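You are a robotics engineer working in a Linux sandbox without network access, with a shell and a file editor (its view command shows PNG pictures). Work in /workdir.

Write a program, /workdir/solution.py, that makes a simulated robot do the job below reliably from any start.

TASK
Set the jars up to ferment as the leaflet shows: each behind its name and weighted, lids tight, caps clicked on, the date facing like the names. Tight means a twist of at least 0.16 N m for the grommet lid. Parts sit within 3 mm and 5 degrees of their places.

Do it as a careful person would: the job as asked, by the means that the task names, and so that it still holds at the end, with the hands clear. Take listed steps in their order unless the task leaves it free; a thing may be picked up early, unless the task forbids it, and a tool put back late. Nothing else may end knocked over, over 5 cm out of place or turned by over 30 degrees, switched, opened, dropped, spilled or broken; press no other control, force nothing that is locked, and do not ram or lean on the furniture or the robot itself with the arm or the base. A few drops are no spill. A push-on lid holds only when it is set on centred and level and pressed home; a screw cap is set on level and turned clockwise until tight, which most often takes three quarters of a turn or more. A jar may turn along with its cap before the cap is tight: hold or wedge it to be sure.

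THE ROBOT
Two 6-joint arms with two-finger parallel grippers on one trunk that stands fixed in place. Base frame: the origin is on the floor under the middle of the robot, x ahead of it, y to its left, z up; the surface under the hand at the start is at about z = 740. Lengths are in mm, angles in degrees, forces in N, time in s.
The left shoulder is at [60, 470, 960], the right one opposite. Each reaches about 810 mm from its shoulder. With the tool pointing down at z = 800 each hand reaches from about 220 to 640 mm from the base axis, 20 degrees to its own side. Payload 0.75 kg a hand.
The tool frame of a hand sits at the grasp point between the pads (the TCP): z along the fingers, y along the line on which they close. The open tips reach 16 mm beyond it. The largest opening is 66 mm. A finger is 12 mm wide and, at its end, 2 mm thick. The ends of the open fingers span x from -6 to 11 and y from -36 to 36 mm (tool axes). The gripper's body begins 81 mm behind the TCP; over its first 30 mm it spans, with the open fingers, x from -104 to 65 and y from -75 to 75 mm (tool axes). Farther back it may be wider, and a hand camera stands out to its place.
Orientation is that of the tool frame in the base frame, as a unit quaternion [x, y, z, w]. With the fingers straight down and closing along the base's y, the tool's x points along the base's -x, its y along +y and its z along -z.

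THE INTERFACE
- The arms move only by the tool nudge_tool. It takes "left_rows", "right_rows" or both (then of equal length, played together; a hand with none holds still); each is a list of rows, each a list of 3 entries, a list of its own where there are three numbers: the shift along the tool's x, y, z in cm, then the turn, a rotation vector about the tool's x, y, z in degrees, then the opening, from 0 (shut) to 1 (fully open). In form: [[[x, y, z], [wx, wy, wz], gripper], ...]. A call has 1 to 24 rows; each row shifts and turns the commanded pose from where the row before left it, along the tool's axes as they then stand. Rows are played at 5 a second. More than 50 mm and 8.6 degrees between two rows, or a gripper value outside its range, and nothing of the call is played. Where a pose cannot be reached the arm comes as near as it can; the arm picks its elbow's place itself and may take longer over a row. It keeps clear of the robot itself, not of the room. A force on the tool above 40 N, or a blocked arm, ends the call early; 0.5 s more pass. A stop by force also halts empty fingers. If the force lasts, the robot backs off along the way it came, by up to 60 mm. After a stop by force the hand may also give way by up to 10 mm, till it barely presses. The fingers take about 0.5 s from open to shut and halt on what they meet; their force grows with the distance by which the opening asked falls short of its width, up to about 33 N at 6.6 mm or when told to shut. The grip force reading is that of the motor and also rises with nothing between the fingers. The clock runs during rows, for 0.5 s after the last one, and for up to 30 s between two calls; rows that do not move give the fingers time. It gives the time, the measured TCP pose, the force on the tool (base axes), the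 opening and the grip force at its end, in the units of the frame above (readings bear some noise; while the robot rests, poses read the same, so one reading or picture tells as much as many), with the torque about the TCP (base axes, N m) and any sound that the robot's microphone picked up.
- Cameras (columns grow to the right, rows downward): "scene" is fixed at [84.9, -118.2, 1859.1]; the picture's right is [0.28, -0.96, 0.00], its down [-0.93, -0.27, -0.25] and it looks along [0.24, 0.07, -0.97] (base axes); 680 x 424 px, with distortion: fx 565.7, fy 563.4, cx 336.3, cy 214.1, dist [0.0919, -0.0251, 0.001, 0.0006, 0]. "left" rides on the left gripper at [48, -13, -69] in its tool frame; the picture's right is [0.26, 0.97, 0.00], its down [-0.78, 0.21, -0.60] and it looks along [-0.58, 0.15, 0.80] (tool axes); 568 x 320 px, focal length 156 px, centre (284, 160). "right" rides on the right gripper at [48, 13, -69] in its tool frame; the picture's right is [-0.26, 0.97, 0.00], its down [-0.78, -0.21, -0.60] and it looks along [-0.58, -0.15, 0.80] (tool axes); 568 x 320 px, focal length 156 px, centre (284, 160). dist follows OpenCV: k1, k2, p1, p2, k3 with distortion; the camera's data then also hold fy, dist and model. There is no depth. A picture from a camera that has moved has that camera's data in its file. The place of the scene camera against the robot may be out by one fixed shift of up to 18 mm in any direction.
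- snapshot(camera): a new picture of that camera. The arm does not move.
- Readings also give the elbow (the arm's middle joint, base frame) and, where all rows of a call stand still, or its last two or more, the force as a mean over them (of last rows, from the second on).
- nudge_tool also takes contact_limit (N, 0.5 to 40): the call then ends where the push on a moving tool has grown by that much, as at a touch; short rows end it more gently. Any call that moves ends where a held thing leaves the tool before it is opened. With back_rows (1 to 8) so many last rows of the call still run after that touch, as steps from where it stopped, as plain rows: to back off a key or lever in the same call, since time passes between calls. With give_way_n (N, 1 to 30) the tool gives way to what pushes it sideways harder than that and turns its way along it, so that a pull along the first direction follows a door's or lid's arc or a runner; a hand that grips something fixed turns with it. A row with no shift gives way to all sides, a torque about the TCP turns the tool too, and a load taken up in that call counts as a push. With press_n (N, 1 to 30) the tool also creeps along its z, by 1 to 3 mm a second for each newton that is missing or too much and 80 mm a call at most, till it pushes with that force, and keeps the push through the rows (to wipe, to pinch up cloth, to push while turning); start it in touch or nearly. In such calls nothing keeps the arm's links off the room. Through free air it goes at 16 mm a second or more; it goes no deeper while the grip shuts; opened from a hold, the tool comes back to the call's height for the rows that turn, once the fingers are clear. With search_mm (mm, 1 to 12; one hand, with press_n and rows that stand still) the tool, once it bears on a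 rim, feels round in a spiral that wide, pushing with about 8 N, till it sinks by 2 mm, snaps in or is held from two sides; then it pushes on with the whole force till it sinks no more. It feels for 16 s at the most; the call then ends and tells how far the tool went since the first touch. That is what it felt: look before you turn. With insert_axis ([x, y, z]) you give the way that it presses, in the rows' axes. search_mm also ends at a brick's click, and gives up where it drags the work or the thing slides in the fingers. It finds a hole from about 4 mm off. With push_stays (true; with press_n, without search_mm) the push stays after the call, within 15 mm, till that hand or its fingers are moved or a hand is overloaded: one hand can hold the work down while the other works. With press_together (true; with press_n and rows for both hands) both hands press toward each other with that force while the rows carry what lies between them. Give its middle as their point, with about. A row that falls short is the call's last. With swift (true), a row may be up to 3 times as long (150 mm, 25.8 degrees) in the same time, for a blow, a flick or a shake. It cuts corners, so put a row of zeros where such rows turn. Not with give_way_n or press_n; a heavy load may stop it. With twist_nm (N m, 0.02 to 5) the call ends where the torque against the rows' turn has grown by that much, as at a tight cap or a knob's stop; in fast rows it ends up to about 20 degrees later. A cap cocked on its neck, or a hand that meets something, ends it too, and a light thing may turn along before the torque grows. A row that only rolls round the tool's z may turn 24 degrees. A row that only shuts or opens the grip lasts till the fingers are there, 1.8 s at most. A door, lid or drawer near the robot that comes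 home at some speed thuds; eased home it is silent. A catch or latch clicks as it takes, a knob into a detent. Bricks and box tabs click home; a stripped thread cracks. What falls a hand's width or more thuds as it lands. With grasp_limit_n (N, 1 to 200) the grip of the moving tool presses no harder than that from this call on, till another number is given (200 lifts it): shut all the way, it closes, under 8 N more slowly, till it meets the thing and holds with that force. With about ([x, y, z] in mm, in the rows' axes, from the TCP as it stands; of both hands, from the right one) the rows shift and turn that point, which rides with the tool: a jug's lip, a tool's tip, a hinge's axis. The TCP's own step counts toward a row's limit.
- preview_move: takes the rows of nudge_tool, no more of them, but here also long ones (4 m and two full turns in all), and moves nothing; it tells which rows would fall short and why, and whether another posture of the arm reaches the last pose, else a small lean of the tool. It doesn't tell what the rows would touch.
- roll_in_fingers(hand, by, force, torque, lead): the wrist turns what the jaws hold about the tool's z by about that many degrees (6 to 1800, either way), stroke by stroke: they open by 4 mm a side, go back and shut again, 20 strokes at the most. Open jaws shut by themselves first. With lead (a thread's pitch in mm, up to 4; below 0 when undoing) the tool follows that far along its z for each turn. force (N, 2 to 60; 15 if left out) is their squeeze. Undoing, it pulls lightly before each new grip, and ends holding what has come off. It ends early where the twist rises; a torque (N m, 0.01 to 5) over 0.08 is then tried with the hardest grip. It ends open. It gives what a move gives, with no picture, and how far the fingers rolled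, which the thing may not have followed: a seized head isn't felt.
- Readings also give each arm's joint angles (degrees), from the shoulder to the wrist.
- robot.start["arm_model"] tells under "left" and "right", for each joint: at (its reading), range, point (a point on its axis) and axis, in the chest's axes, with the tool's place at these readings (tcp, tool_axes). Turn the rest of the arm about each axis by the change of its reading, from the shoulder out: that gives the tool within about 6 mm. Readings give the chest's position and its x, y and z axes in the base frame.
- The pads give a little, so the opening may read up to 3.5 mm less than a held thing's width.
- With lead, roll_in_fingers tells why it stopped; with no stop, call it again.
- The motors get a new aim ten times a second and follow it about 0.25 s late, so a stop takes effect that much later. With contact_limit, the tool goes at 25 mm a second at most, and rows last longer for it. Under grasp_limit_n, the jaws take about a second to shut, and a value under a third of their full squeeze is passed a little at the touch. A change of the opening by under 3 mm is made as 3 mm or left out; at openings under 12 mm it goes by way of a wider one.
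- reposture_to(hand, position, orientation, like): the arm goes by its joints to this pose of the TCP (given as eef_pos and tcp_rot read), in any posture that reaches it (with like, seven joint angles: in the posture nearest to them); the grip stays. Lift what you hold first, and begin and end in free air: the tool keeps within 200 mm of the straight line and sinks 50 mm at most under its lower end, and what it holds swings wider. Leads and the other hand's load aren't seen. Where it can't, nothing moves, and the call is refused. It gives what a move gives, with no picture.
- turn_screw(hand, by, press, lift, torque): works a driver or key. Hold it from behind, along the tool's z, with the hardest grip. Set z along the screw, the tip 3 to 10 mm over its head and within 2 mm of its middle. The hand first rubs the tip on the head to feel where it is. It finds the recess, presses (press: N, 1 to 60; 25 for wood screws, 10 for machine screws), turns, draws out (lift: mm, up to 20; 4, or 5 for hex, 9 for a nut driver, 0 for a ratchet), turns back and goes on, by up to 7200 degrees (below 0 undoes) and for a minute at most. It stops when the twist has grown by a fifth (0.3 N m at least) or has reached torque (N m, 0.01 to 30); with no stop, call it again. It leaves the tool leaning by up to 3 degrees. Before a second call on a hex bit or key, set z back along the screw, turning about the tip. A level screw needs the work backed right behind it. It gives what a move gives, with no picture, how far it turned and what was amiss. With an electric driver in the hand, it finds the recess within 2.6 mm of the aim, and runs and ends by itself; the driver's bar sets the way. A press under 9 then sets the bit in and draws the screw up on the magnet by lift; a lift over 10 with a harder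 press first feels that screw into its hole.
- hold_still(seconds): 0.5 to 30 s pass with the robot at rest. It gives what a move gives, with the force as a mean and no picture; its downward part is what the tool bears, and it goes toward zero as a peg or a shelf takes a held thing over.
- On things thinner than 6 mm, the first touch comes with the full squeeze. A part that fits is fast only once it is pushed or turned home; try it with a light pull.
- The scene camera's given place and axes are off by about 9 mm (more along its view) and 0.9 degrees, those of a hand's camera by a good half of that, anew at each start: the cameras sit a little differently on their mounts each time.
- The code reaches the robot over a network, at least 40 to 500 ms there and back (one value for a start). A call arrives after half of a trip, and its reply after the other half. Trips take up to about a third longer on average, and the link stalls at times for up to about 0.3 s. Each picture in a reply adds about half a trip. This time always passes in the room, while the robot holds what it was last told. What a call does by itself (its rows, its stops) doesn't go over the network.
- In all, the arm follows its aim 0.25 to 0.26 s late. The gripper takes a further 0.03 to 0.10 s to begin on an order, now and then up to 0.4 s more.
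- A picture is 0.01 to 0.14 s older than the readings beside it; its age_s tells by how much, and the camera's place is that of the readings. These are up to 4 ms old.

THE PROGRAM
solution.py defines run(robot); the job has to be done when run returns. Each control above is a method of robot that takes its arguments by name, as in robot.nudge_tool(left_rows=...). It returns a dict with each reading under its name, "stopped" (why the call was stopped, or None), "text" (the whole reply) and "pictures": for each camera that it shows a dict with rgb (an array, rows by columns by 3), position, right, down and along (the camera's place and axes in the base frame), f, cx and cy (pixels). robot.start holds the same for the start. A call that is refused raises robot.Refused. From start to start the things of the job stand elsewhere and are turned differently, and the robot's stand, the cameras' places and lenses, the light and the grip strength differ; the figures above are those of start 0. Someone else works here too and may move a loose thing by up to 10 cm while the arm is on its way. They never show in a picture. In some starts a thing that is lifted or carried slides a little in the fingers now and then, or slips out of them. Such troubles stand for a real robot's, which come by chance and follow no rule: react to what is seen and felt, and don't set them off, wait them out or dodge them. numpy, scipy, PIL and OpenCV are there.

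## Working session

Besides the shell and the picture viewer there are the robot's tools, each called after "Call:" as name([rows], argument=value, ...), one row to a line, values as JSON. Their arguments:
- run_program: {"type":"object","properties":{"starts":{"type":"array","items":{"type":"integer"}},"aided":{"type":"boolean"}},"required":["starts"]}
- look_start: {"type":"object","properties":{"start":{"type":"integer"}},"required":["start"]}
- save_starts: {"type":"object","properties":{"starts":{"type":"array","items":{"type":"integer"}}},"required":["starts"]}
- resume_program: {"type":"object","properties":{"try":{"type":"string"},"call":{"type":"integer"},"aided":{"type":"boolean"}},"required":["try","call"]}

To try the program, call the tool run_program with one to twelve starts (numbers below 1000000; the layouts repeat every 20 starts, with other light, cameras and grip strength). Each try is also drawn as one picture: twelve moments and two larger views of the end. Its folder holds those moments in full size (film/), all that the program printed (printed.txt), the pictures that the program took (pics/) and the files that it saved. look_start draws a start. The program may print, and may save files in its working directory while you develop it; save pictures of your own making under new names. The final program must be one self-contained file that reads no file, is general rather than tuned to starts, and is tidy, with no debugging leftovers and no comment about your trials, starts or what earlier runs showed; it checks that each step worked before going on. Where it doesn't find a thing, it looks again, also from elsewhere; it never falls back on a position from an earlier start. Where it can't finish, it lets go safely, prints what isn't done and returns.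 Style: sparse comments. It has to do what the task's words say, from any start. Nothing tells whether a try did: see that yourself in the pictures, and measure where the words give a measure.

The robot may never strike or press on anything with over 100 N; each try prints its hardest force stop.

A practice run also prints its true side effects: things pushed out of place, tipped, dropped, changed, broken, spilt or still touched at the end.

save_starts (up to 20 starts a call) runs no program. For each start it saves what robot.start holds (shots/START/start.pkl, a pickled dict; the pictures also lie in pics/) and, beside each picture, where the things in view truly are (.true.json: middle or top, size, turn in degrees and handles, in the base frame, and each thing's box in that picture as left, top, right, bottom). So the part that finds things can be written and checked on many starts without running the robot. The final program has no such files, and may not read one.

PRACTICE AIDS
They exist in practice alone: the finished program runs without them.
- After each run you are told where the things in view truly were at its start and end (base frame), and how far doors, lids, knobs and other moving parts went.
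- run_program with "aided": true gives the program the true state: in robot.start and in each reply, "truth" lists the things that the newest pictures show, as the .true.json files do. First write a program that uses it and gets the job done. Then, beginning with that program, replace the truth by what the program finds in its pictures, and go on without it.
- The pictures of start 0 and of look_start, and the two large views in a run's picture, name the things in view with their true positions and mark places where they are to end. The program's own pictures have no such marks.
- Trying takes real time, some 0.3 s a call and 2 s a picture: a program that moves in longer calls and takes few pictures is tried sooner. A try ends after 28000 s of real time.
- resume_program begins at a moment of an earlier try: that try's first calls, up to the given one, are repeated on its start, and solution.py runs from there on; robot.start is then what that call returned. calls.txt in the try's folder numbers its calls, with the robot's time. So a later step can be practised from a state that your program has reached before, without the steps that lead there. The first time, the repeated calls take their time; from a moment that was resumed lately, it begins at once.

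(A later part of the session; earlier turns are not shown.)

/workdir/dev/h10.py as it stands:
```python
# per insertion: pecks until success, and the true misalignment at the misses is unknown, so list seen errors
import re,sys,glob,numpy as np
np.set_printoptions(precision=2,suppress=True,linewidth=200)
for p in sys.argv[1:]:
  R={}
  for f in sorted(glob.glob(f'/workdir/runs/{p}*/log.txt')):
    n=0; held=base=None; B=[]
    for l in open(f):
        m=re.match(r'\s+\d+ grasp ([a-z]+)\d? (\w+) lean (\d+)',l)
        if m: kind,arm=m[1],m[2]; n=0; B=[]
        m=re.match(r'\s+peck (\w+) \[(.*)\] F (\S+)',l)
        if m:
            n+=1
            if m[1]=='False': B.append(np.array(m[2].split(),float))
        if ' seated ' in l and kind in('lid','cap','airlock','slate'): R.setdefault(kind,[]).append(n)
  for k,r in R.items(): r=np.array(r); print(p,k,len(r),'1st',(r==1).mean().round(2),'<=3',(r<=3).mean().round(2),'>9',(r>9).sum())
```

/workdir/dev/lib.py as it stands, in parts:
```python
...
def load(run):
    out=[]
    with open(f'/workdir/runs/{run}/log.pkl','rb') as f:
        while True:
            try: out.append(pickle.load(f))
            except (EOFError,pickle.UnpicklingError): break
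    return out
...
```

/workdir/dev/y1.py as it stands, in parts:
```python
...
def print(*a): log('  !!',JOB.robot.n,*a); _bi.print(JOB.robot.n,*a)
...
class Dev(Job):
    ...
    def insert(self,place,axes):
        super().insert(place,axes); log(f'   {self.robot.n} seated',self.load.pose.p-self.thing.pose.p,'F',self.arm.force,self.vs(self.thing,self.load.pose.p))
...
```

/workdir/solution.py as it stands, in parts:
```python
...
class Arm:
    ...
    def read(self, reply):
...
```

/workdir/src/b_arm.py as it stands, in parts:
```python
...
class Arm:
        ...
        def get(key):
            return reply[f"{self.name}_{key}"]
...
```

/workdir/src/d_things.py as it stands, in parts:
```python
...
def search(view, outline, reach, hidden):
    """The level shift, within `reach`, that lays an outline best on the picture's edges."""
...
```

```bash
cd /workdir && cat src/g_scene.py; wc src/*
```

```text
PLACES = np.vstack([POCKETS, SLOT])
PLACE_NAMES = ("left pocket", "middle pocket", "right pocket", "slot")
COUNTS = {CAP: 3, LID: 3, JAR: 3, WEIGHT: 3, AIRLOCK: 3, SLATE: 1}
CONTENTS = grid(range(-14, 15, 4), range(-14, 15, 4), [76])
SLATE_FACE = grid([-3], range(-20, 21), range(30, 66))
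NAME_PLATE = grid([-44], range(-36, 37, 2), range(-24, -7, 2))


class Scene:
    """What is known of the table, and how the hands get about over it."""

    def __init__(self, robot):
        self.arms = [Arm(robot, "left"), Arm(robot, "right")]
        self.caddy = self.mat = self.load = self.slate_turn = None
        self.things, self.stacks = [], [[] for _ in PLACES]
        self.fixtures = [Block(Pose(np.zeros(3)), 900, 900, 0, 900)]
        self.shifts = cycle((30, -30, 0, 15, -15))  # each search looks from somewhere else

    def loose(self, kind=None):
        placed = sum(self.stacks, [])
        return [thing for thing in self.things if thing not in placed and kind in (None, thing.kind)]

    def blocks(self, *without):
        caddy = [Block(self.caddy @ Pose(8 * X), 52, 150, 0, CADDY_Z)] if self.caddy else []
        return caddy + self.fixtures + [thing.block for thing in self.things if thing not in without]

    def spots(self):
        """Places on the mat where a thing can be set down for a while."""
        xs, ys = (np.arange(-half + 30, half - 29, step) for half, step in ((self.mat.half_x, 6), (self.mat.half_y, 12)))
        return self.mat.pose @ grid(xs, ys, [MAT_Z - CADDY_Z])

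    def travel(self, arm, goal):
        load = self.load if self.load and self.load.arm is arm else None
        points = hand_points(arm.opening if load else max(arm.grip, arm.opening))
        if load:
            points = np.vstack([points, load.hold @ thing_points(load.thing.kind)])
        floor = max((thing.block.top for thing in self.loose() if not load or thing is not load.thing), default=0)
        arm.follow(plan_path(arm, goal, points, self.blocks(load and load.thing), floor))

    def park(self, arm):
        place = Pose(arm.shoulder + [250, 20 * arm.side, 50], pointing(0))
        if norm(arm.tool.p - place.p) > 30:
            arm.grip = WIDEST
            self.travel(arm, place)

    def make_room(self, arm):
        self.park(self.arms[arm is self.arms[0]])

    def arm_for(self, point):
        """The nearer arm, with the other one out of its way."""
        arm = min(self.arms, key=lambda arm: norm(arm.shoulder - point))
        self.make_room(arm)
        return arm

    def view_from(self, arm, pose):
        """Looks from that pose, or from as near to it as the arm gets."""
        arm.grip = WIDEST
        self.travel(arm, arm.within_reach(pose, 8))
        arm.play([arm.command])
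        return arm.look()

    def view_over(self, arm, point, yaw, lean=0):
        return self.view_from(arm, Pose(at_height(point - 45 * turn(yaw * Z)[:, 0], 1000), pointing(yaw, lean)))

    def view_round(self, point):
        arm = self.arm_for(point)
        outward = heading(point - arm.shoulder) + next(self.shifts) / 2
        lean = 20 * (norm((point - arm.shoulder)[:2]) > 540)
        return [self.view_over(arm, point + turn(outward * Z) @ [x, y, 0], outward + yaw, lean)
                for x, y, yaw in ((0, 75, -15), (45, 0, 0), (-10, -75, 15))]

    def view_half(self, arm, caddy, shift):
        return [self.view_over(arm, caddy @ [x + shift, arm.side * (y + shift), 0], arm.side * (yaw + shift))
                for x, y, yaw in ((40, 110, 0), (130, 230, -20), (120, 350, -35), (40, 290, 0))]

    def calibrate(self, arm):
        """Learns the arm's errors from the caddy's edges. Gives the caddy's x, y and yaw, and the views."""
        for x, y in ((330, 110), (400, 150), (270, 80), (330, 250), (400, 40)):
            arm.move(Pose(np.array([x, arm.side * y, 1030.0]), pointing(0)), rest=1)
            view = arm.look()
            match_fingers(arm, [view])
            view.update()
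            values = spot_caddy(view)
            match = values is not None and match_caddy(view, caddy_pose(values))
            if match:
                break
        else:
            raise Trouble("the caddy was not found")
        views, matches = [view], [match]
        values = calibrate(arm, views, matches, values)
        for pose in calibration_poses(arm, caddy_pose(values)):
            arm.move(pose, rest=1)
            views.append(arm.look())
            matches.append(match_caddy(views[-1], caddy_pose(values)))
            match_fingers(arm, views)
            values = calibrate(arm, views, matches, values)
        if sum(map(bool, matches)) < 4:
            raise Trouble(f"the {arm.name} camera does not make out the caddy")
        return values, views

    def survey(self):
        caddies, views = [], []
        for arm in self.arms:
            self.make_room(arm)
            values, seen = self.calibrate(arm)
            caddies.append(values)
            views += seen + self.view_half(arm, caddy_pose(values), 0)
        self.caddy = unite(self.arms, caddies)
        while not self.take_stock(views):
            if len(views) > 45:
                raise Trouble("not all parts were found")
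            views += self.view_all()
        self.note_fixtures()
        self.read_names()
        self.read_date()

    def view_all(self):
        views, shift = [], next(self.shifts)
        for arm in self.arms:
            self.make_room(arm)
            views += self.view_half(arm, self.caddy, shift)
        return views

    def take_stock(self, views):
        for view in views:
            view.update()
        plan = Plan(views, self.caddy)
        self.mat, self.things = plan.mat(), []
        for kind, count in COUNTS.items():
            taken = self.blocks()[:1] + [thing.block for thing in self.things]
            self.things += [Thing(kind, pose) for pose in plan.find(kind, count, self.mat, taken)]
        for jar in self.loose(JAR):
            jar.hue = plan.hue(jar.pose @ CONTENTS)
        return len(self.things) == sum(COUNTS.values())

    def note_fixtures(self):
        """The robot's platform, the leaflet that leans behind the mat, and the stands of the airlocks and the slate."""
        self.fixtures = [Block(Pose(np.zeros(3)), 172, 700, 0, 825)]
        self.fixtures += [Block(self.mat.pose @ Pose((self.mat.half_x + 145 + 25 * k) * X), 115, 700, 0, 830 + 60 * k)
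                          for k in range(4)]
        self.fixtures += [Block(Pose(thing.pose.p, self.caddy.R), 18, 36, 0, 778)
                          for thing in self.things if not thing.kind.stands_alone]

    def read_names(self):
        """The name plates have the colours of the jars' contents, so both sort alike by hue."""
        arm, views = self.arm_for(self.caddy.p), []
        for back in (70, 85, 55):
            views.append(self.view_from(arm, Pose(self.caddy @ [-back, 0, 115], pointing(self.caddy.yaw, 25))))
            plan = Plan(views, self.caddy)
            hues = [plan.hue(self.caddy @ (NAME_PLATE + pocket), -self.caddy.R[:, 0], 0.2, 15) for pocket in POCKETS]
            if np.diff(np.sort(hues)).min() > 8:
                for jar, place in zip(sorted(self.loose(JAR), key=lambda jar: jar.hue), np.argsort(hues)):
                    jar.place = place
                return
        raise Trouble("the names could not be read")

    def read_date(self):
        """The slate has to be turned round if its near face, unlike the caddy's, bears no writing."""
        slate, = self.loose(SLATE)
        arm = self.arm_for(slate.pose.p)
        for back in (60, 75, 45):
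            view = self.view_from(arm, Pose(slate.pose @ [-back, 0, 130], pointing(slate.pose.yaw, 20)))
            if self.locate(view, slate, 5):
                light = view.colours(slate.pose @ SLATE_FACE, -slate.pose.R[:, 0], 0.2)[:, 1]
                self.slate_turn = turn(180 * Z * (np.nanpercentile(light, 95) - np.nanmedian(light) < 0.3))
                return
        raise Trouble("the date could not be read")

    def jar_of(self, hue):
        return min((thing for thing in self.things if thing.kind is JAR), key=lambda jar: abs(jar.hue - hue))

    def seek(self, thing):
        """Finds a thing anew: round the place where it was, then all over the mat, with close looks at what may be it."""
        kind, taken = thing.kind, self.blocks()[:1] + [other.block for other in self.things if other is not thing]
        for area in (Block(thing.pose, 0, 0, 130, np.inf), self.mat):
            wide = Plan(self.view_all() if area is self.mat else self.view_round(thing.pose.p), self.caddy)
            close = (Plan(self.view_round(point), self.caddy) for _, point in wide.peaks(kind, 2, area, taken))
            for plan in chain([wide], close):
                for pose in plan.find(kind, 3, area, taken):
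                    if kind is not JAR or self.jar_of(plan.hue(pose @ CONTENTS)) is thing:
                        thing.pose = pose
                        return
        raise Trouble(f"the {thing} was not found")

    def locate(self, view, thing, reach, hidden=None):
        outline = outline_of(thing.kind, thing.pose.inv() @ view.camera.p)
        hidden = view.hidden if hidden is None else hidden
        pose, met = sight(view, outline, thing.pose, reach, hidden, 3.0 * (thing.kind is SLATE))
        if met > 0.45:
            thing.pose = pose
        return met > 0.45

    def locate_caddy(self, view, place, hidden):
        outline = CADDY_TOP + SLOT_RIM
        outline = outline[np.linalg.norm(outline.points - PLACES[place], axis=1) < 85]
        for thing in sum(self.stacks, []):
            view.cover(hidden, thing.pose @ bulk(thing.kind))
        pose, met = sight(view, outline, self.caddy, 4, hidden, 0.7)
        if met > 0.45:
            self.caddy = pose
        return met > 0.45
   82   224  2028 src/a_head.py
  215  1245 10372 src/b_arm.py
  287  1701 13657 src/c_view.py
  171  1155  7900 src/d_things.py
  122   853  6542 src/da_find.py
  135   837  6253 src/e_plan.py
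  122   664  5468 src/f_load.py
  203  1138  9827 src/g_scene.py
  275  1419 13273 src/h_job.py
   11    24   239 src/z_run.py
 1623  9260 75559 total
```

```bash
cd /workdir && cat src/h_job.py src/z_run.py
```

```text
STEPS = ([(SLATE, 3)] + [(kind, k) for kind in (JAR, WEIGHT, LID) for k in (2, 1, 0)]
         + [(kind, k) for kind in (AIRLOCK, CAP) for k in (0, 1, 2)])
SWING = 160  # degrees that the wrist turns to either side


class Job(Scene):
    def __init__(self, robot):
        super().__init__(robot)
        self.arm, self.thing, self.leg = self.arms[0], None, None  # those at work

    def base(self, kind, place):
        """The thing that the next one is set on, if it isn't the caddy."""
        stack = self.stacks[place]
        return None if kind in (SLATE, JAR) else stack[0] if kind in (WEIGHT, LID) else stack[-1]

    def seat(self, kind, place):
        base = self.base(kind, place)
        axes = self.caddy.R @ self.slate_turn if kind is SLATE else self.caddy.R
        return Pose(at_height(base.pose.p if base else self.caddy @ PLACES[place], kind.seat), axes)

    def grasp(self, yaw, lean):
        """Looks at the thing from close by and shuts the fingers on it."""
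        arm, thing, kind = self.arm, self.thing, self.thing.kind
        self.make_room(arm)
        arm.grip = kind.gap
        grip = grip_pose(kind, thing.pose.p, yaw, lean)
        self.travel(arm, grip.shifted(kind.lift * Z))
        for height, within, tries, reach in ((kind.lift, 3, 2, 8), (kind.lift - 6, 1.2, 4, 4)):
            arm.settle(grip.shifted(height * Z), within, tries=tries)
            expected = thing.pose.p
            if not self.locate(arm.look(), thing, reach) or norm(thing.pose.p - expected) > reach - 1:
                raise Trouble(f"the {thing} is not where it was")
            yaw = thing.pose.yaw if kind is SLATE else yaw
            grip = grip_pose(kind, thing.pose.p, yaw, lean)
        leeway = np.array([2.5, 2.5, 5] if kind.tall else [2, 2.5, 2])
        for attempt in range(8):
            arm.move(grip.shifted(5 * Z), speed=50)
            arm.move(grip, speed=15)
            miss = (arm.tool @ PAD - grip @ PAD) @ turn(yaw * Z)
            if np.all(abs(miss) < leeway * (1 + 0.07 * attempt)):
                break
            arm.learn(0.5, 1)
            arm.move(grip.shifted(12 * Z), speed=40)
        else:
            raise Trouble(f"the fingers did not get round the {thing}")
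        origin = thing.pose if kind is SLATE else Pose(thing.pose.p, turn(arm.tool.yaw * Z))
        hold = arm.tool.inv() @ origin
        hold.p[1] = 0
        arm.fingers(0)
        self.load = Load(arm, thing, hold, origin)
        if not self.load.held:
            raise Trouble(f"the fingers missed the {thing}")
        return self.load

    def stands(self):
        """Looks from where the hand is, and from a little higher, whether the thing stands where it should."""
        for _ in range(3):
            if self.locate(self.arm.look(), self.thing, 6):
                return True
            self.arm.move(self.arm.goal.shifted(8 * Z) @ Pose(np.zeros(3), turn(8 * Z)), speed=60, rest=1)
        return False

    def release(self):
        """Opens the fingers on the standing thing, draws back and looks at it."""
        load, arm, thing = self.load, self.arm, self.thing
        arm.drag[:] = 0
        load.bear(1)
        thing.pose = Pose(at_height(load.pose.p, thing.pose.p[2]), turn(load.pose.yaw * Z))
        arm.push, self.load = np.zeros(3), None
        arm.fingers(thing.kind.gap)
        arm.move(arm.goal.shifted(thing.kind.lift * Z), speed=60, rest=1)
        if not self.stands():
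            raise Trouble(f"the {thing} does not stand where it was set")

    def set_down(self, place):
        load = self.load
        above = place.shifted(max(load.thing.kind.lift - 10, 25) * Z)
        self.travel(load.arm, load.tool_for(above))
        load.settle(above, 2, 3)
        load.sight(load.arm.look())
        load.move(above, speed=50)
        if not load.lower(place):
            raise Trouble(f"the {load.thing} cannot be set down")
        load.thing.pose = place
        self.release()

    def aim_at(self, place, axes, side):
        """Holds the load beside its seat and measures both in one picture."""
        load, arm, kind = self.load, self.arm, self.thing.kind
        base, seat = self.base(kind, place), Pose(self.seat(kind, place).p, axes)
        tool = load.tool_for(seat.shifted((kind.depth + 20) * Z))
        points = np.vstack([hand_points(kind.width), load.hold @ thing_points(kind)])
        for aside in np.array([side, -side, 0]) * (2 * kind.radius + 8):
            beside = tool.shifted(aside * tool.R[:, 1])
            if aside and not (arm.reaches(beside, 2) and clearance(beside @ points, self.blocks(load.thing)) > 8):
                continue
            self.travel(arm, beside)
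            arm.settle(beside, 4, tries=1)
            view = arm.look()
            if not load.sight(view):
                continue
            hidden = load.hides(view)
            if kind is LID and not aside:  # from here the lid hides the jar, which its pocket keeps in place
                return seat
            if self.locate(view, base, 3.5, hidden) if base else self.locate_caddy(view, place, hidden):
                seat = self.seat(kind, place)
                return seat if kind is SLATE else Pose(seat.p, axes)
        raise Trouble(f"the {load.thing} and its seat are not in sight")

    def sits(self, seat):
        """A look shows whether a tall thing went in, or only gave way in the fingers."""
        load, kind = replace(self.load, seated=True), self.thing.kind
        return not kind.tall or load.sight(self.arm.look()) and norm(load.pose.p - seat.p) < kind.depth / 2

    def insert(self, place, axes):
        """Sets the load into its seat, feeling for the way in."""
        load, kind = self.load, self.thing.kind
        for attempt in range(12):
            seen = load.within_reach(self.aim_at(place, axes, self.arm.side * (-1) ** (attempt // 2)))
            outward = turn(heading(seen.p - self.arm.shoulder) * Z)
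            seat = seen.shifted(outward @ load.best_aim())
            rim = seat.shifted(outward @ [-load.overshoot, 0, kind.depth])
            load.move(rim.shifted(16 * Z), rim.shifted(10 * Z), speed=70)
            load.settle(rim.shifted(10 * Z), 0.5, 6)
            for _ in range(3):
                if load.peck(rim):
                    if load.lower(seat) and self.sits(seat):
                        load.thing.pose, load.seated = seat, True
                        return
                    break
                load.misses.append(at_height(load.pose.p - seen.p, 0) @ outward)
                load.overshoot += 0.3 * (np.clip((load.pose.p - rim.p) @ outward[:, 0], -3, 3) - load.overshoot)
            load.arm.push = kind.weight * Z
            load.move(rim.shifted(16 * Z), speed=40)
        raise Trouble(f"the {load.thing} did not go into its seat")

    def bring(self, place):
        """Brings the thing into its seat, by way of a free spot where one grasp won't do. Ends holding it."""
        thing, kind = self.thing, self.thing.kind
        for _ in range(4):
            seat = self.seat(kind, place)
            if not self.load:
                self.leg = plan_route(self.arms, thing, seat, self.blocks(thing),
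                                      self.blocks(thing, *self.stacks[place]), self.spots())
                self.arm = self.leg.arm
                self.grasp(self.leg.take_yaw, self.leg.lean)
                self.arm.push, self.arm.snapped = kind.weight * Z, False
                self.arm.move(self.arm.goal.shifted(kind.lift * Z), speed=60)
            if self.leg.last:
                yaw = heading(seat.p - self.arm.shoulder) + SWING if kind is LID else self.leg.put_yaw
                return self.insert(place, seat.R if kind is SLATE else turn(yaw * Z))
            self.set_down(Pose(self.leg.place.p, turn(self.leg.put_yaw * Z)))
        raise Trouble(f"the {thing} did not get to its place")

    def screw(self):
        """Turns the lid down, pressing the jar against its pocket so that it can't turn along."""
        lid, arm = self.thing, self.arm
        inward, yaw = unit(at_height(arm.shoulder - lid.pose.p, 0)), heading(lid.pose.p - arm.shoulder) + SWING
        free = []
        for down, aside in ((4, 0), (8, 6), (11, 7.5), (14, 9)):
            load = self.load or self.grasp(yaw, 0)
            load.seated, start = True, lid.pose.p
            load.move(Pose(start, turn(yaw * Z)), speed=30)
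            load.bear(down, aside * inward)
            turned = tight = 0
            while turned < 2 * SWING and tight < 2:
                turned = min(turned + (80 if not aside else 10 if tight else 32), 2 * SWING)
                lid.pose = Pose(at_height(start, max(start[2] - PITCH * turned / 360, TIGHT_Z)))
                load.move(Pose(lid.pose.p, turn((yaw - turned) * Z)), rest=bool(aside))
                twist = arm.torque[2]
                if not aside:
                    free.append(twist)
                tight = tight + 1 if twist > min(np.median(free), 0.12) + 0.18 else 0
            load.move(Pose(lid.pose.p, turn((yaw - turned + 1.5 * bool(tight)) * Z)))
            for force in (8, 8, 8, 4) if aside else ():
                load.steer(lid.pose, force)
            self.release()
            if tight >= 2 and lid.pose.p[2] < TIGHT_Z + 1.6:
                return
        raise Trouble("the lid did not get tight")

    def click(self):
        """Presses the cap home: as it is held, and else with the shut fingers on its top."""
        cap, arm = self.thing, self.arm
        if self.load:
            self.load.click(cap.pose, 24)
            self.release()
        if not arm.snapped:
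            axes = pointing(heading(cap.pose.p - arm.shoulder), self.leg.lean)
            tool = Pose(cap.pose.p + CAP.height * Z - axes @ TIPS, axes)
            finger = Load(arm, cap, tool.inv() @ cap.pose)
            arm.grip = 0
            self.travel(arm, tool.shifted(18 * Z))
            finger.settle(cap.pose.shifted(10 * Z), 1, 4)
            finger.move(cap.pose, speed=20)
            finger.click(cap.pose, 30)
            arm.push, arm.grip = np.zeros(3), CAP.gap
            arm.move(grip_pose(CAP, cap.pose.p, arm.goal.yaw, self.leg.lean).shifted(CAP.lift * Z), speed=40, rest=2)
            if not (self.stands() and arm.snapped):
                raise Trouble("the cap did not click")

    def draw_back(self):
        """After a mishap: lets go of what stands or is lost, and lifts the hand."""
        arm, load, kind = self.arm, self.load, self.thing.kind
        if load and not load.held and not load.seated:
            load.thing.pose = Pose(at_height(load.pose.p, load.origin.p[2]), load.origin.R)
        if load and (load.seated or not load.held):
            self.load = None
        arm.push = kind.weight * Z * bool(self.load)
        arm.relax()
        if not self.load:
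            arm.fingers(kind.gap)
        arm.move(arm.goal.shifted(np.clip(1010 - arm.goal.p[2], 0, kind.lift) * Z), speed=50)

    def recover(self, place, put_back):
        """Finds out where the thing is after a mishap. True if it is in its seat."""
        self.draw_back()
        thing, kind, last = self.thing, self.thing.kind, self.thing.pose
        if self.load:
            if put_back and kind.stands_alone:
                self.set_down(self.load.origin)
            return False
        seat = self.seat(kind, place)
        if norm((last.p - seat.p)[:2]) < 40:
            thing.pose = last if abs(last.p[2] - seat.p[2]) < 8 else seat
            self.travel(self.arm, grip_pose(kind, seat.p, self.leg.put_yaw, self.leg.lean).shifted(kind.lift * Z))
            if self.stands():
                return True
        self.seek(thing)
        return False

    def fit_in(self, kind, place):
        seat = self.seat(kind, place)
        self.thing = min((thing for thing in self.loose(kind) if thing.place in (None, place)),
                         key=lambda thing: norm(thing.pose.p - seat.p))
        for attempt in range(8):
            try:
                if not (attempt and self.recover(place, put_back=attempt % 2 == 0)):
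                    self.bring(place)
                if kind is LID:
                    self.screw()
                elif kind is CAP:
                    self.click()
                elif self.load:
                    self.release()
                return self.stacks[place].append(self.thing)
            except Trouble as trouble:
                print(f"{trouble}.")
        raise Trouble(f"the {self.thing} could not be fitted")

    def leave(self):
        """Puts back what is still held, and takes the hands away."""
        with suppress(Trouble):
            if self.load:
                self.draw_back()
            if self.load:
                self.set_down(self.load.origin)
        with suppress(Trouble):
            if self.load:
                self.load.seated = True
                self.draw_back()
        for arm in self.arms:
            with suppress(Trouble):
                self.park(arm)

    def left_to_do(self):
        steps = STEPS[sum(map(len, self.stacks)):]
        return ", ".join(f"{kind.name} ({PLACE_NAMES[place]})" for kind, place in steps)

    def work(self):
        self.survey()
        for kind, place in STEPS:
            self.fit_in(kind, place)


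def run(robot):
    job = Job(robot)
    try:
        job.work()
        print("The jars are set up.")
    except Trouble as trouble:
        print(f"Giving up: {trouble}. Not done: {job.left_to_do()}.")
    finally:
        job.leave()
```

```bash
cd /workdir && awk 'length>120{print FILENAME":"FNR": "length}' src/*.py; python - <<'E'
import ast,re,collections
s=open('solution.py').read()
t=ast.parse(s)
defs=set()
for n in ast.walk(t):
    if isinstance(n,(ast.FunctionDef,ast.ClassDef)): defs.add(n.name)
for n in t.body:
    if isinstance(n,ast.Assign):
        for x in ast.walk(n):
            if isinstance(x,ast.Name) and isinstance(x.ctx,ast.Store): defs.add(x.id)
    if isinstance(n,(ast.Import,ast.ImportFrom)):
        for a in n.names: defs.add(a.asname or a.name)
for n in ast.walk(t):
    if isinstance(n,ast.Attribute) and isinstance(n.ctx,ast.Store): defs.add(n.attr)
    if isinstance(n,ast.AnnAssign): defs.add(n.target.id)
for d in sorted(defs):
    if len(re.findall(r'\b'+d+r'\b',s))<2: print('unused',d)
# unused locals/args
for f in ast.walk(t):
    if isinstance(f,ast.FunctionDef):
        st={x.id for x in ast.walk(f) if isinstance(x,ast.Name) and isinstance(x.ctx,ast.Store)}|{a.arg for a in f.args.args}
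        ld={x.id for x in ast.walk(f) if isinstance(x,ast.Name) and isinstance(x.ctx,ast.Load)}
        u=st-ld-{'_','self'}
        if u: print(f.name,u)
E
grep -n -B3 -A3 "not in sight" runs/031_start133/log.txt | cut -c1-220; tail -5 runs/031_start119/printed.txt | cut -c1-400; ls runs/031_start119 runs/031_start119/film; cat dev/build.sh; python dev/h10.py 031
```

```text
src/c_view.py:208: 124
src/g_scene.py:31: 121
src/g_scene.py:175: 122
unused __add__
unused __getitem__
unused __matmul__
unused __str__
unused wrap
50-   195 held False shift [0. 0. 0.] turn [0. 0. 0.] e-t [ 2.3 -3.4 28.9] tilt 0 est 0.7
51-   198 held False shift [0. 0. 0.] turn [0. 0. 0.] e-t [ 2.5 -4.6 26.8] tilt 0 est 1.2
52-   201 held False shift [0. 0. 0.] turn [0. 0. 0.] e-t [ 1.7 -3.4 27.8] tilt 1 est 0.4
53:  !! 201 the jar and its seat are not in sight.
54-   205 locate jar1 0.70 moved [0.1 0.9] e-t [-0.2  0.   0. ] tilt 0
55-== 205 jar 0
56-  205 grasp jar0 left lean 0 at [531.7 333.9 754. ] to [395.6 148.  764. ] trim [ 0.2  0.7  1.7  0.2  0.2 -0.1]
runs/031_start119:
calls.txt
film
film.png
log.pkl
log.txt
pics
printed.txt
solution.py

runs/031_start119/film:
00_0s.png
01_46s.png
02_94s.png
03_134s.png
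04_192s.png
05_271s.png
06_337s.png
07_473s.png
08_650s.png
09_809s.png
10_945s.png
11_1071s.png
#!/bin/sh
# build.sh [dev files]: concatenates the sources into solution.py
cd /workdir && python - src/[a-y]*_*.py "$@" <<'PY'
import sys,ast
text="\n\n\n".join(open(f).read().strip("\n") for f in sys.argv[1:])+"\n"
ast.parse(text); open('solution.py','w').write(text)
PY
031 slate 6 1st 0.33 <=3 0.33 >9 1
031 lid 18 1st 0.78 <=3 0.94 >9 0
031 airlock 18 1st 0.89 <=3 0.89 >9 0
031 cap 18 1st 0.44 <=3 0.89 >9 1
```

```bash
cd /workdir && sed -n 38,58p runs/031_start133/log.txt | cut -c1-220; grep -n "wrap" dev/*.py | head -5
```

```text
   163 held True shift [2.  0.3 0.8] turn [ 0.1 -0.4  0. ] e-t [ 0.4 -1.9 -0.2] tilt 2 est 1.9
   163 caddy 0.98 [-0.3 -0.8] 0.1
    peck True [-2.6  0.  -8.5] F -1.3 push -1.5 aim [0.2 0. ] 0.6
   178 held True shift [-0.4 -0.2  0.4] turn [-0.3 -0.2  0.1] e-t [-0.8  0.  -0.5] tilt 0 est 0.1
   178 seated [-0.5  0.9 -0.9] F [-1.7  2.5  4.6] e-t [-0.4 -0.2 -0.9] tilt 0
   let go at [-0.5  0.9 -0.9] F [-1.7  2.5  4.6]
   182 locate jar2 0.62 moved [-0.7 -0.2] e-t [-0.5  0.1  0. ] tilt 0
== 182 jar 1
  182 grasp jar1 left lean 0 at [531.5 243.7 754. ] to [395.7  48.  764. ] trim [ 0.   0.5  1.3  0.3  0.  -0.2]
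   186 locate jar1 0.63 moved [-0.7  0.3] e-t [-0.3  0.3  0. ] tilt 0
   188 locate jar1 0.57 moved [-0.3 -0.1] e-t [-0.6  0.2  0. ] tilt 0
   hold [ 1.3  0.  81.1] open 55.2
   195 held False shift [0. 0. 0.] turn [0. 0. 0.] e-t [ 2.3 -3.4 28.9] tilt 0 est 0.7
   198 held False shift [0. 0. 0.] turn [0. 0. 0.] e-t [ 2.5 -4.6 26.8] tilt 0 est 1.2
   201 held False shift [0. 0. 0.] turn [0. 0. 0.] e-t [ 1.7 -3.4 27.8] tilt 1 est 0.4
  !! 201 the jar and its seat are not in sight.
   205 locate jar1 0.70 moved [0.1 0.9] e-t [-0.2  0.   0. ] tilt 0
== 205 jar 0
  205 grasp jar0 left lean 0 at [531.7 333.9 754. ] to [395.6 148.  764. ] trim [ 0.2  0.7  1.7  0.2  0.2 -0.1]
   209 locate jar0 0.74 moved [-0.7  0.3] e-t [-0.3  0.4  0. ] tilt 0
   211 locate jar0 0.76 moved [-0.1  0.1] e-t [-0.4  0.5  0. ] tilt 0
dev/x1c.py:18:                print(f'   {tilt} {side} {a} lid',l['centre'][2],'rel',wrap(l['yaw']-j['yaw']),'jar',j['centre'],j['yaw'],j['tilt'],'z',round(arm.tool.p[2]-g.p[2],1),'F',arm.force,'T',arm.torque[2])
dev/y1.py:103:    if 'rest' in k: JOB.twists.append((-self.arm.push[2],wrap(heading(poses[-1].p-self.arm.shoulder)-poses[-1].yaw)+160,self.arm.torque[2],self.pose.p[2]-TIGHT_Z))
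```

View /workdir/runs/031_start119/film.png

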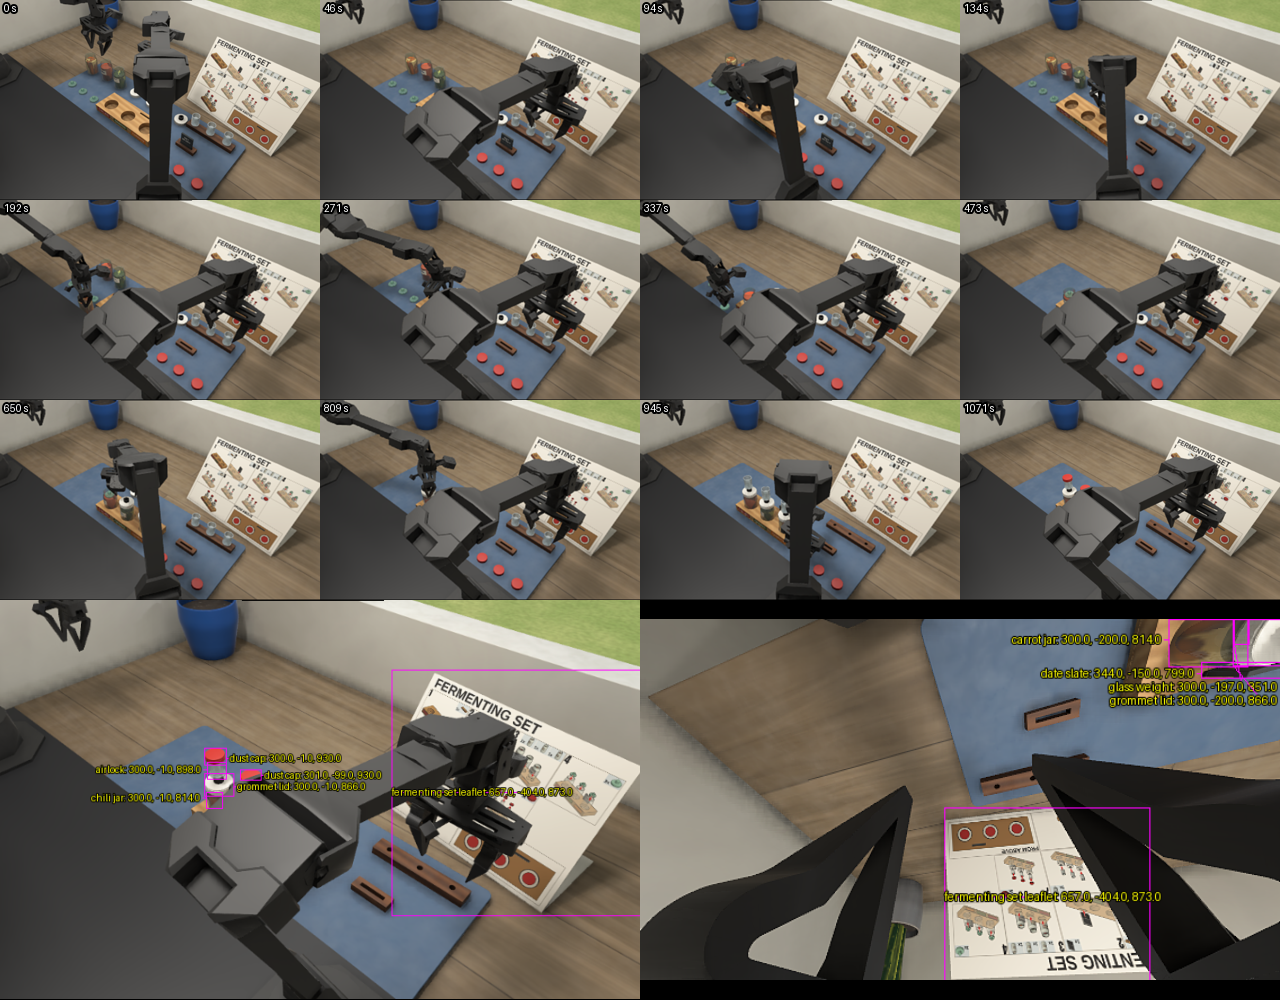

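```bash
cd /workdir && cat dev/lib.py | head -60; cat dev/rec.py | head -60; sed -n 186,208p runs/031_start133/calls.txt | cut -c1-200
```

```text
import pickle, numpy as np, cv2, json
from scipy.spatial.transform import Rotation as Rot
np.set_printoptions(precision=2,suppress=True,linewidth=200)
def load(run):
    out=[]
    with open(f'/workdir/runs/{run}/log.pkl','rb') as f:
        while True:
            try: out.append(pickle.load(f))
            except (EOFError,pickle.UnpicklingError): break
    return out
def shots(run):
    L=load(run); last=L[0][2]; out=[]; cmd={}
    for n,kw,r in L:
        if n=='note':
            if kw=='cmd': cmd[r['h']]=r
            continue
        if n=='refused' or n=='preview_move': continue
        if n=='snapshot':
            c=kw['camera']; out.append(dict(cam=c,pic=r['pictures'][c],st=last,rep=r,cmd=cmd.get(c)))
        else: last=r
    return L[0][2],out
def fk_nom(h,q):
    sg=1 if h=='left' else -1
    a=np.radians(q)
    Rz=lambda t:Rot.from_rotvec([0,0,t]).as_matrix(); Ry=lambda t:Rot.from_rotvec([0,t,0]).as_matrix(); Rx=lambda t:Rot.from_rotvec([t,0,0]).as_matrix()
    R=Rz(-sg*a[0])@Ry(a[1]); p=np.array([60,sg*470,960.])+R@[60,0,300]; e=p
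    R=R@Ry(a[3]-np.pi/2); p=p+R@[300,0,0]
    R=R@Rx(-sg*a[4])@Ry(a[5])@Rx(-sg*a[6]); p=p+R@[199.7,0,0]
    return p,R@np.array([[0,0,1],[0,1,0],[-1,0,0]]),e
def plot(panels,out='/workdir/view/t.png',W=1300,H=150):
    """panels: list of lists of 1-d arrays"""
    ims=[]
    for P in panels:
        im=np.full((H,W,3),255,np.uint8); lo=min(np.nanmin(a) for a in P); hi=max(np.nanmax(a) for a in P)+1e-9
        for a,col in zip(P,((0,0,0),(0,0,255),(255,0,0),(0,160,0),(200,0,200))):
            pts=np.c_[40+np.arange(len(a))*(W-50)/max(len(a)-1,1),H-6-(np.array(a)-lo)/(hi-lo)*(H-12)].round().astype(np.int32)
            cv2.polylines(im,[pts],False,col,1,cv2.LINE_AA)
            for p in pts: cv2.circle(im,tuple(p),1,col,-1)
        cv2.putText(im,'%.2f'%hi,(0,12),0,.4,(0,0,0)); cv2.putText(im,'%.2f'%lo,(0,H-4),0,.4,(0,0,0)); im[-1]=128; ims.append(im)
    cv2.imwrite(out,np.vstack(ims))

import pickle as _pk, os as _os
class Recorder:
    def __init__(self, robot):
        self._r = robot; self.start = robot.start; self.Refused = robot.Refused
        self._f = open('log.pkl', 'wb'); self.n = 0; self.last = robot.start
        self._put(('start', {}, robot.start))
    def _put(self, x):
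        _pk.dump(x, self._f); self._f.flush()
    def note(self, tag, **kw):
        self._put(('note', tag, kw))
    def __getattr__(self, name):
        fn = getattr(self._r, name)
        def call(**kw):
            try:
                r = fn(**kw)
            except self.Refused as e:
                self._put(('refused', (name, kw), str(e))); raise
            self.n += 1; self.last = r
            self._put((name, kw, r)); return r
        return call
186 327.2 s snapshot
187 329.4 s nudge_tool
188 329.7 s snapshot
189 331.5 s nudge_tool
190 332.8 s nudge_tool
191 334.7 s nudge_tool
192 337.1 s nudge_tool
193 341.0 s nudge_tool
194 342.9 s nudge_tool
195 343.3 s snapshot
196 346.8 s nudge_tool
197 348.6 s nudge_tool
198 349.0 s snapshot
199 351.2 s nudge_tool
200 353.0 s nudge_tool
201 353.4 s snapshot
202 355.4 s nudge_tool
203 357.4 s nudge_tool
204 359.0 s nudge_tool
205 359.4 s snapshot
206 363.3 s nudge_tool
207 365.3 s nudge_tool
208 367.2 s nudge_tool
```

```bash
cd /workdir && cat > dev/m1.py <<'E'
import sys; sys.path.insert(0,'/workdir/dev')
from lib import *
run=sys.argv[1]; a,b=map(int,sys.argv[2:4]); h=sys.argv[4]
n=0; ims=[]
for name,kw,r in load(run):
    if name in('note','start','refused'): continue
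    n+=1
    if a<=n<=b:
        if name=='snapshot':
            t=[ (x['name'],x.get('centre'),x.get('tilt')) for x in r.get('truth',[]) if sys.argv[5] in x['name']]
            print(n,'snap',t); ims.append(r['pictures'][h]['rgb'][...,::-1])
        else:
            print(n,r[h+'_eef_pos'],'open',r[h+'_opening'],r[h+'_finger_force'],'F',r[h+'_contact_force'],r['stopped'],[l for l in r['text'].split('\n') if 'heard' in l])
while len(ims)%2: ims.append(ims[0]*0)
cv2.imwrite('/workdir/view/t.png',np.vstack([np.hstack(ims[i:i+2]) for i in range(0,len(ims),2)]))
E
python dev/m1.py 031_start133 188 206 left jar
```

```text
188 snap [('chili jar', [535.0, 335.0, 804.0], 0), ('mustard green jar', [535.0, 245.0, 804.0], 0), ('carrot jar', [399.0, -50.0, 814.0], 0), ('jar caddy', [408.0, 50.0, 772.0], 0)]
189 [536.8, 244.3, 838.9] open 66.0 0.1 F [1.0, 0.6, 0.3] None []
190 [536.7, 243.8, 833.8] open 66.0 0.0 F [-0.3, 0.3, 1.0] None []
191 [536.5, 243.6, 833.6] open 55.2 24.1 F [-1.2, 1.1, 3.1] None []
192 [535.1, 243.2, 875.9] open 47.0 23.3 F [1.1, -1.2, -4.7] None []
193 [450.5, 82.8, 898.7] open 47.0 23.8 F [1.0, -0.5, 9.1] None []
194 [452.9, 86.0, 898.6] open 47.0 24.0 F [-0.5, 3.4, 5.2] None []
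195 snap [('chili jar', [535.0, 335.0, 804.0], 0), ('mustard green jar', [451.0, 93.0, 840.0], 0), ('carrot jar', [399.0, -50.0, 814.0], 0), ('jar caddy', [408.0, 50.0, 772.0], 0)]
196 [347.1, 2.6, 897.7] open 47.3 23.8 F [-0.3, 2.0, 13.4] None []
197 [350.8, 3.6, 896.6] open 47.0 23.6 F [1.0, 0.6, 11.7] None []
198 snap [('chili jar', [535.0, 335.0, 804.0], 0), ('mustard green jar', [350.0, 12.0, 840.0], 0), ('carrot jar', [399.0, -50.0, 814.0], 0), ('jar caddy', [408.0, 50.0, 772.0], 0)]
199 [387.1, 30.5, 897.4] open 47.0 23.6 F [0.3, -5.6, 9.0] None []
200 [400.4, 43.6, 882.5] open 47.3 24.2 F [3.6, -0.6, -0.9] None []
201 snap [('chili jar', [535.0, 335.0, 804.0], 0), ('mustard green jar', [399.0, 51.0, 825.0], 1), ('carrot jar', [399.0, -50.0, 814.0], 0), ('jar caddy', [408.0, 50.0, 772.0], 0)]
202 [396.9, 42.7, 882.1] open 66.0 0.0 F [1.1, 0.2, 0.7] None []
203 [395.4, 44.2, 921.7] open 66.0 0.1 F [0.3, -0.1, -1.6] None []
204 [393.9, 47.5, 885.6] open 66.0 0.1 F [0.4, -0.3, 0.2] None []
205 snap [('chili jar', [535.0, 335.0, 804.0], 0), ('mustard green jar', [400.0, 50.0, 814.0], 0), ('carrot jar', [399.0, -50.0, 814.0], 0), ('jar caddy', [408.0, 50.0, 772.0], 0)]
206 [528.8, 331.2, 874.2] open 66.0 0.0 F [0.1, -0.4, 0.7] None []
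```

View /workdir/view/t.png

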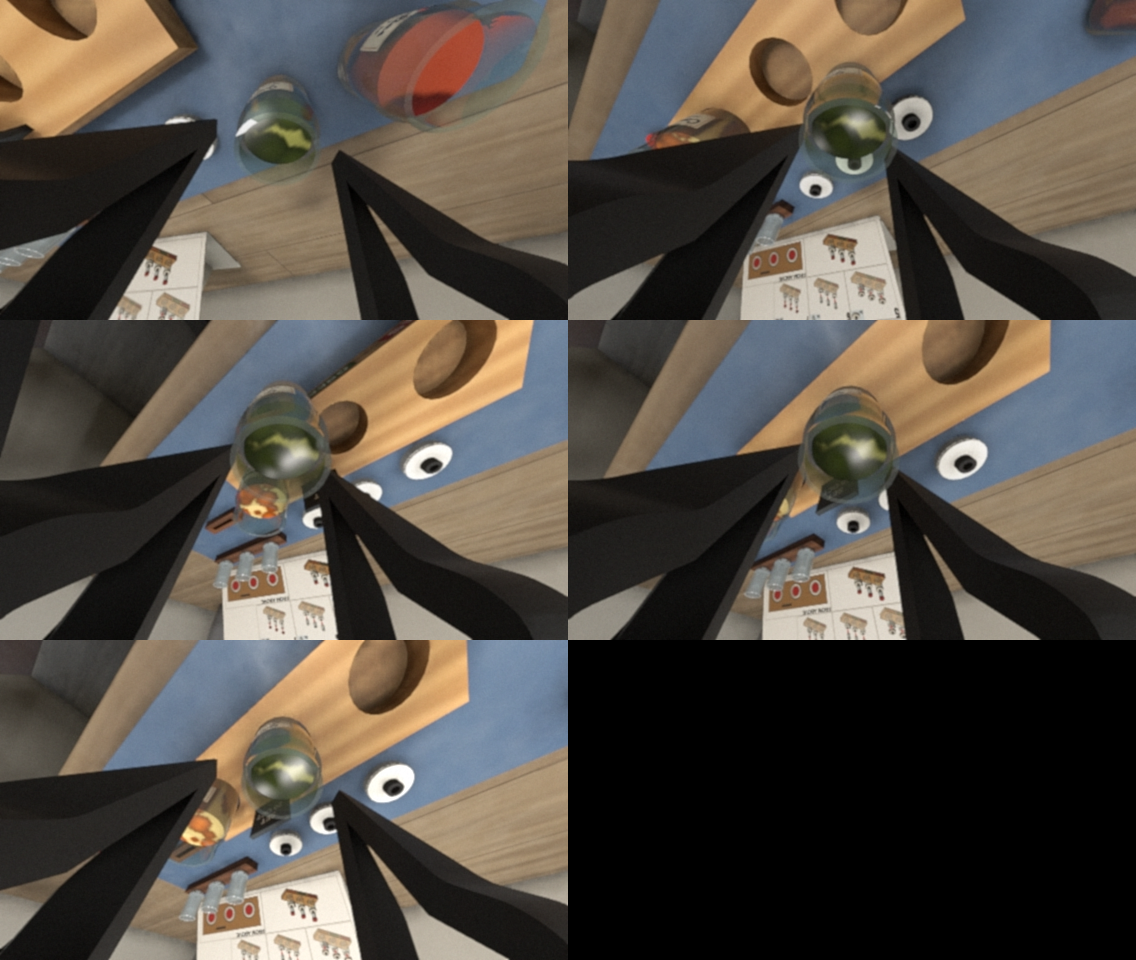

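```bash
cd /workdir && grep -H '!!' runs/02[4-9]*/log.txt runs/03*/log.txt | sed 's/runs\///; s/\/log.txt//' | cut -c1-170 | grep -v "not where it was" | head -70; echo; grep -H 'held' runs/02[7-9]*/log.txt runs/03*/log.txt | python3 -c "
import sys,re
for l in sys.stdin:
    m=re.search(r'shift \[(.*?)\].*e-t \[(.*?)\]',l)
    if not m: continue
    s=list(map(float,m.group(1).split())); e=list(map(float,m.group(2).split()))
    if abs(s[2])>3.5 or abs(e[2])>3.5 or 'False' in l: print(l.strip().replace('runs/','').replace('/log.txt','')[:150])
" | head -60
```

```text
024_start33:  !! 178 the left arm cannot get there; trying again
024_start33:  !! 202 the seat of the weight is not in sight; trying again
024_start33:  !! 215 stopped in row 21 (left hand): the force on the tool passed its limit at 40 N (the readings are from after the stop); the commanded pose is now the m
024_start33:  !! 216 FAILED Trouble('the left arm cannot get there')
024_start41:  !! 190 FAILED Trouble('the slate does not stand where it was set')
024_start44:  !! 742 the seat of the cap is not in sight; trying again
024_start44:  !! 761 stopped in row 3 (right hand): the force on the tool passed its limit at 40 N (the readings are from after the stop); the commanded pose is now the m
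024_start44:  !! 763 FAILED Trouble('the right arm cannot get there')
024_start45:  !! 124 stopped in row 5 (left hand): the held thing left the tool; the commanded pose is now the measured one; trying again
024_start45:  !! 669 the fingers missed the cap; trying again
024_start47:  !! 756 the seat of the cap is not in sight; trying again
024_start47:  !! 760 the seat of the cap is not in sight; trying again
024_start47:  !! 764 the seat of the cap is not in sight; trying again
024_start47:  !! 768 the seat of the cap is not in sight; trying again
024_start55:  !! 465 no arm can bring the lid to its place; trying again
024_start55:  !! 502 FAILED Trouble('the lid was not found')
024_start60:  !! 265 the slate did not go into its seat; trying again
024_start60:  !! 546 stopped in row 2 (left hand): the force on the tool passed its limit at 43 N (the readings are from after the stop); the commanded pose is now the me
024_start60:  !! 594 stopped in row 2 (left hand): the force on the tool passed its limit at 47 N (the readings are from after the stop); the commanded pose is now the me
024_start60:  !! 645 FAILED Trouble('the lid was not found')
024_start68:  !! 261 the slate did not go into its seat; trying again
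024_start68:  !! 450 the slate did not go into its seat; trying again
024_start68:  !! 614 FAILED Trouble('the slate does not stand where it was set')
024_start69:  !! 11 FAILED Trouble('the caddy was not found')
024_start76:  !! 153 FAILED Trouble('the slate does not stand where it was set')
025_start45:  !! 214 0 [ 3. -2. 42.] 1 0 [ 3.5 -1.3  4.9] [-3.6  7.4 -0.9]
025_start45:  !! 215 90 [ 0.  3. 37.] 1 1 [-0.2  4.3  0.9] [ 3.6 -9.2 -0.1]
025_start45:  !! 216 180 [-3.  2. 42.] 1 1 [-3.   1.1  5. ] [-1.1  5.6 -0.4]
025_start45:  !! 217 270 [ 0. -4. 40.] 3 1 [ 0.3 -6.7  4. ] [-3.3  7.8 -0.4]
025_start45:  !! 218 45 [ 2.  1. 37.] 0 1 [2.4 0.5 0.2] [ 2.8 -7.8  1.2]
027_start33:  !! 881 the airlock did not go into its seat.
027_start33:  !! 1097 the airlock did not go into its seat.
027_start33:  !! 1311 the airlock did not go into its seat.
027_start33:  !! 1552 the fingers did not get round the cap.
027_start33:  !! 1876 the cap and its seat are not in sight.
027_start33:  !! 1954 the right arm cannot get there.
027_start51:  !! 157 stopped in row 4 (left hand): the held thing left the tool; the commanded pose is now the measured one.
029_start109:  !! 566 the lid and its seat are not in sight.
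029_start109:  !! 573 the lid and its seat are not in sight.
029_start109:  !! 703 the lid and its seat are not in sight.
029_start133:  !! 157 stopped in row 4 (left hand): the held thing left the tool; the commanded pose is now the measured one.
029_start133:  !! 423 the lid was not found.
029_start133:  !! 460 the lid was not found.
029_start133:  !! 497 the lid was not found.
029_start133:  !! 534 the lid was not found.
029_start133:  !! 571 the lid was not found.
029_start133:  !! 608 the lid was not found.
029_start133:  !! 645 the lid was not found.
029_start133:  !! 645 FAILED Trouble('the lid could not be fitted')
030_start119:  !! 191 the slate does not stand where it was set.
030_start119:  !! 209 FAILED Trouble('the date could not be read')
031_start122:  !! 127 stopped in row 4 (right hand): the held thing left the tool; the commanded pose is now the measured one.
031_start133:  !! 201 the jar and its seat are not in sight.
031_start138:  !! 187 stopped in row 5 (left hand): the held thing left the tool; the commanded pose is now the measured one.

027_start33:   1903 held True shift [ 0.9 -0.2 -1.4] turn [-0.5 -3.7 -0. ] e-t [ 2.2 -0.3  3.9] tilt 9 est 2.4
027_start41:   69 held True shift [ 0.1 -0.1  5.6] turn [0.1 0.1 0.1] e-t [ 0.1 -0.   4.9] tilt 1 est 0.6
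027_start41:   79 held True shift [-1.  -0.  -5.3] turn [ 0.   0.5 -0.1] e-t [-0.4  0.3 -0.2] tilt 0 est 0.7
027_start44:   70 held True shift [-0.9 -0.3  4.6] turn [-0.   1.7 -0. ] e-t [ 0.5 -0.   3.7] tilt 1 est 1.2
027_start44:   85 held True shift [-2.4  0.2 -4.9] turn [ 0.2  2.1 -0.1] e-t [-0.5 -0.4 -1. ] tilt 2 est 1.7
027_start55:   84 held True shift [-3.8  0.4 -3.2] turn [0.9 6.1 1. ] e-t [ 0.8  0.  -3.6] tilt 2 est 6.6
027_start55:   101 held True shift [-1.1  0.4 -1. ] turn [1.2 1.8 1.2] e-t [ 1.2 -1.1 -3.9] tilt 4 est 2.2
027_start55:   114 held True shift [-0.8  0.4 -0.2] turn [1.4 1.  1.5] e-t [ 0.8 -1.  -4. ] tilt 6 est 1.8
027_start55:   127 held True shift [-1.5  0.2 -0.7] turn [0.5 2.8 0.4] e-t [ 1.6 -0.6 -3.7] tilt 6 est 2.6
027_start55:   142 held True shift [ 3.9 -0.5  5.6] turn [-0.8 -8.3 -1.2] e-t [ 0.9 -1.5  0.6] tilt 9 est 8.6
029_start100:   90 held True shift [-0.9 -0.1 -6.2] turn [-0.1  0.4  0.8] e-t [ 1.3 -0.6 -0.5] tilt 1 est 0.5
029_start105:   86 held True shift [  5.    0.1 -10.5] turn [-0.1 -8.3  0.6] e-t [  0.5  -0.3 -11.1] tilt 1 est 8.3
029_start93:   516 held True shift [ 4.5  0.4 -3.7] turn [ 0.9  0.4 -0. ] e-t [ 2.9  2.7 -0.9] tilt 3 est 0.7
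030_start107:   86 held False shift [0. 0. 0.] turn [0. 0. 0.] e-t [-3.8 -0.4  0.9] tilt 4 est 0.6
030_start107:   103 held True shift [ 6.3 -0.5 -9.4] turn [-0.2 -9.6  0.5] e-t [ -1.8  -0.  -10.2] tilt 1 est 9.9
030_start119:   111 held True shift [-0.5  1.7  9.4] turn [ 0.7 -4.2  0.6] e-t [ 2.3 -1.7 10.5] tilt 7 est 4.4
030_start119:   129 held True shift [3.8 0.3 5.3] turn [ 0.4 -3.   0.7] e-t [ 2.3 -1.1 11.4] tilt 33 est 3.5
030_start119:   144 held True shift [-8.3  0.6  7.3] turn [0.6 4.  0.9] e-t [ 7.7 -1.8 17. ] tilt 48 est 4.0
030_start119:   159 held True shift [-8.3  0.6 -0.8] turn [0.2 5.5 0.1] e-t [13.8 -2.1 13.7] tilt 63 est 5.8
030_start119:   170 held True shift [-7.4  1.  -7.9] turn [-0.  11.3 -0.3] e-t [16.6 -3.7  1.4] tilt 79 est 11.4
030_start119:   182 held True shift [ 0.7 -0.5 -3.2] turn [-0.1  3.8  0.1] e-t [13.5 -3.1 -4.3] tilt 91 est 3.6
031_start122:   550 held True shift [0.5 0.2 3.8] turn [-0.2 -0.7  0. ] e-t [-1.6  0.   0.4] tilt 1 est 1.1
031_start133:   195 held False shift [0. 0. 0.] turn [0. 0. 0.] e-t [ 2.3 -3.4 28.9] tilt 0 est 0.7
031_start133:   198 held False shift [0. 0. 0.] turn [0. 0. 0.] e-t [ 2.5 -4.6 26.8] tilt 0 est 1.2
031_start133:   201 held False shift [0. 0. 0.] turn [0. 0. 0.] e-t [ 1.7 -3.4 27.8] tilt 1 est 0.4
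031_start133:   687 held True shift [ 2.   0.1 -7. ] turn [ 1.  -2.1  0. ] e-t [-0.7 -0.8  0.6] tilt 2 est 2.8
```

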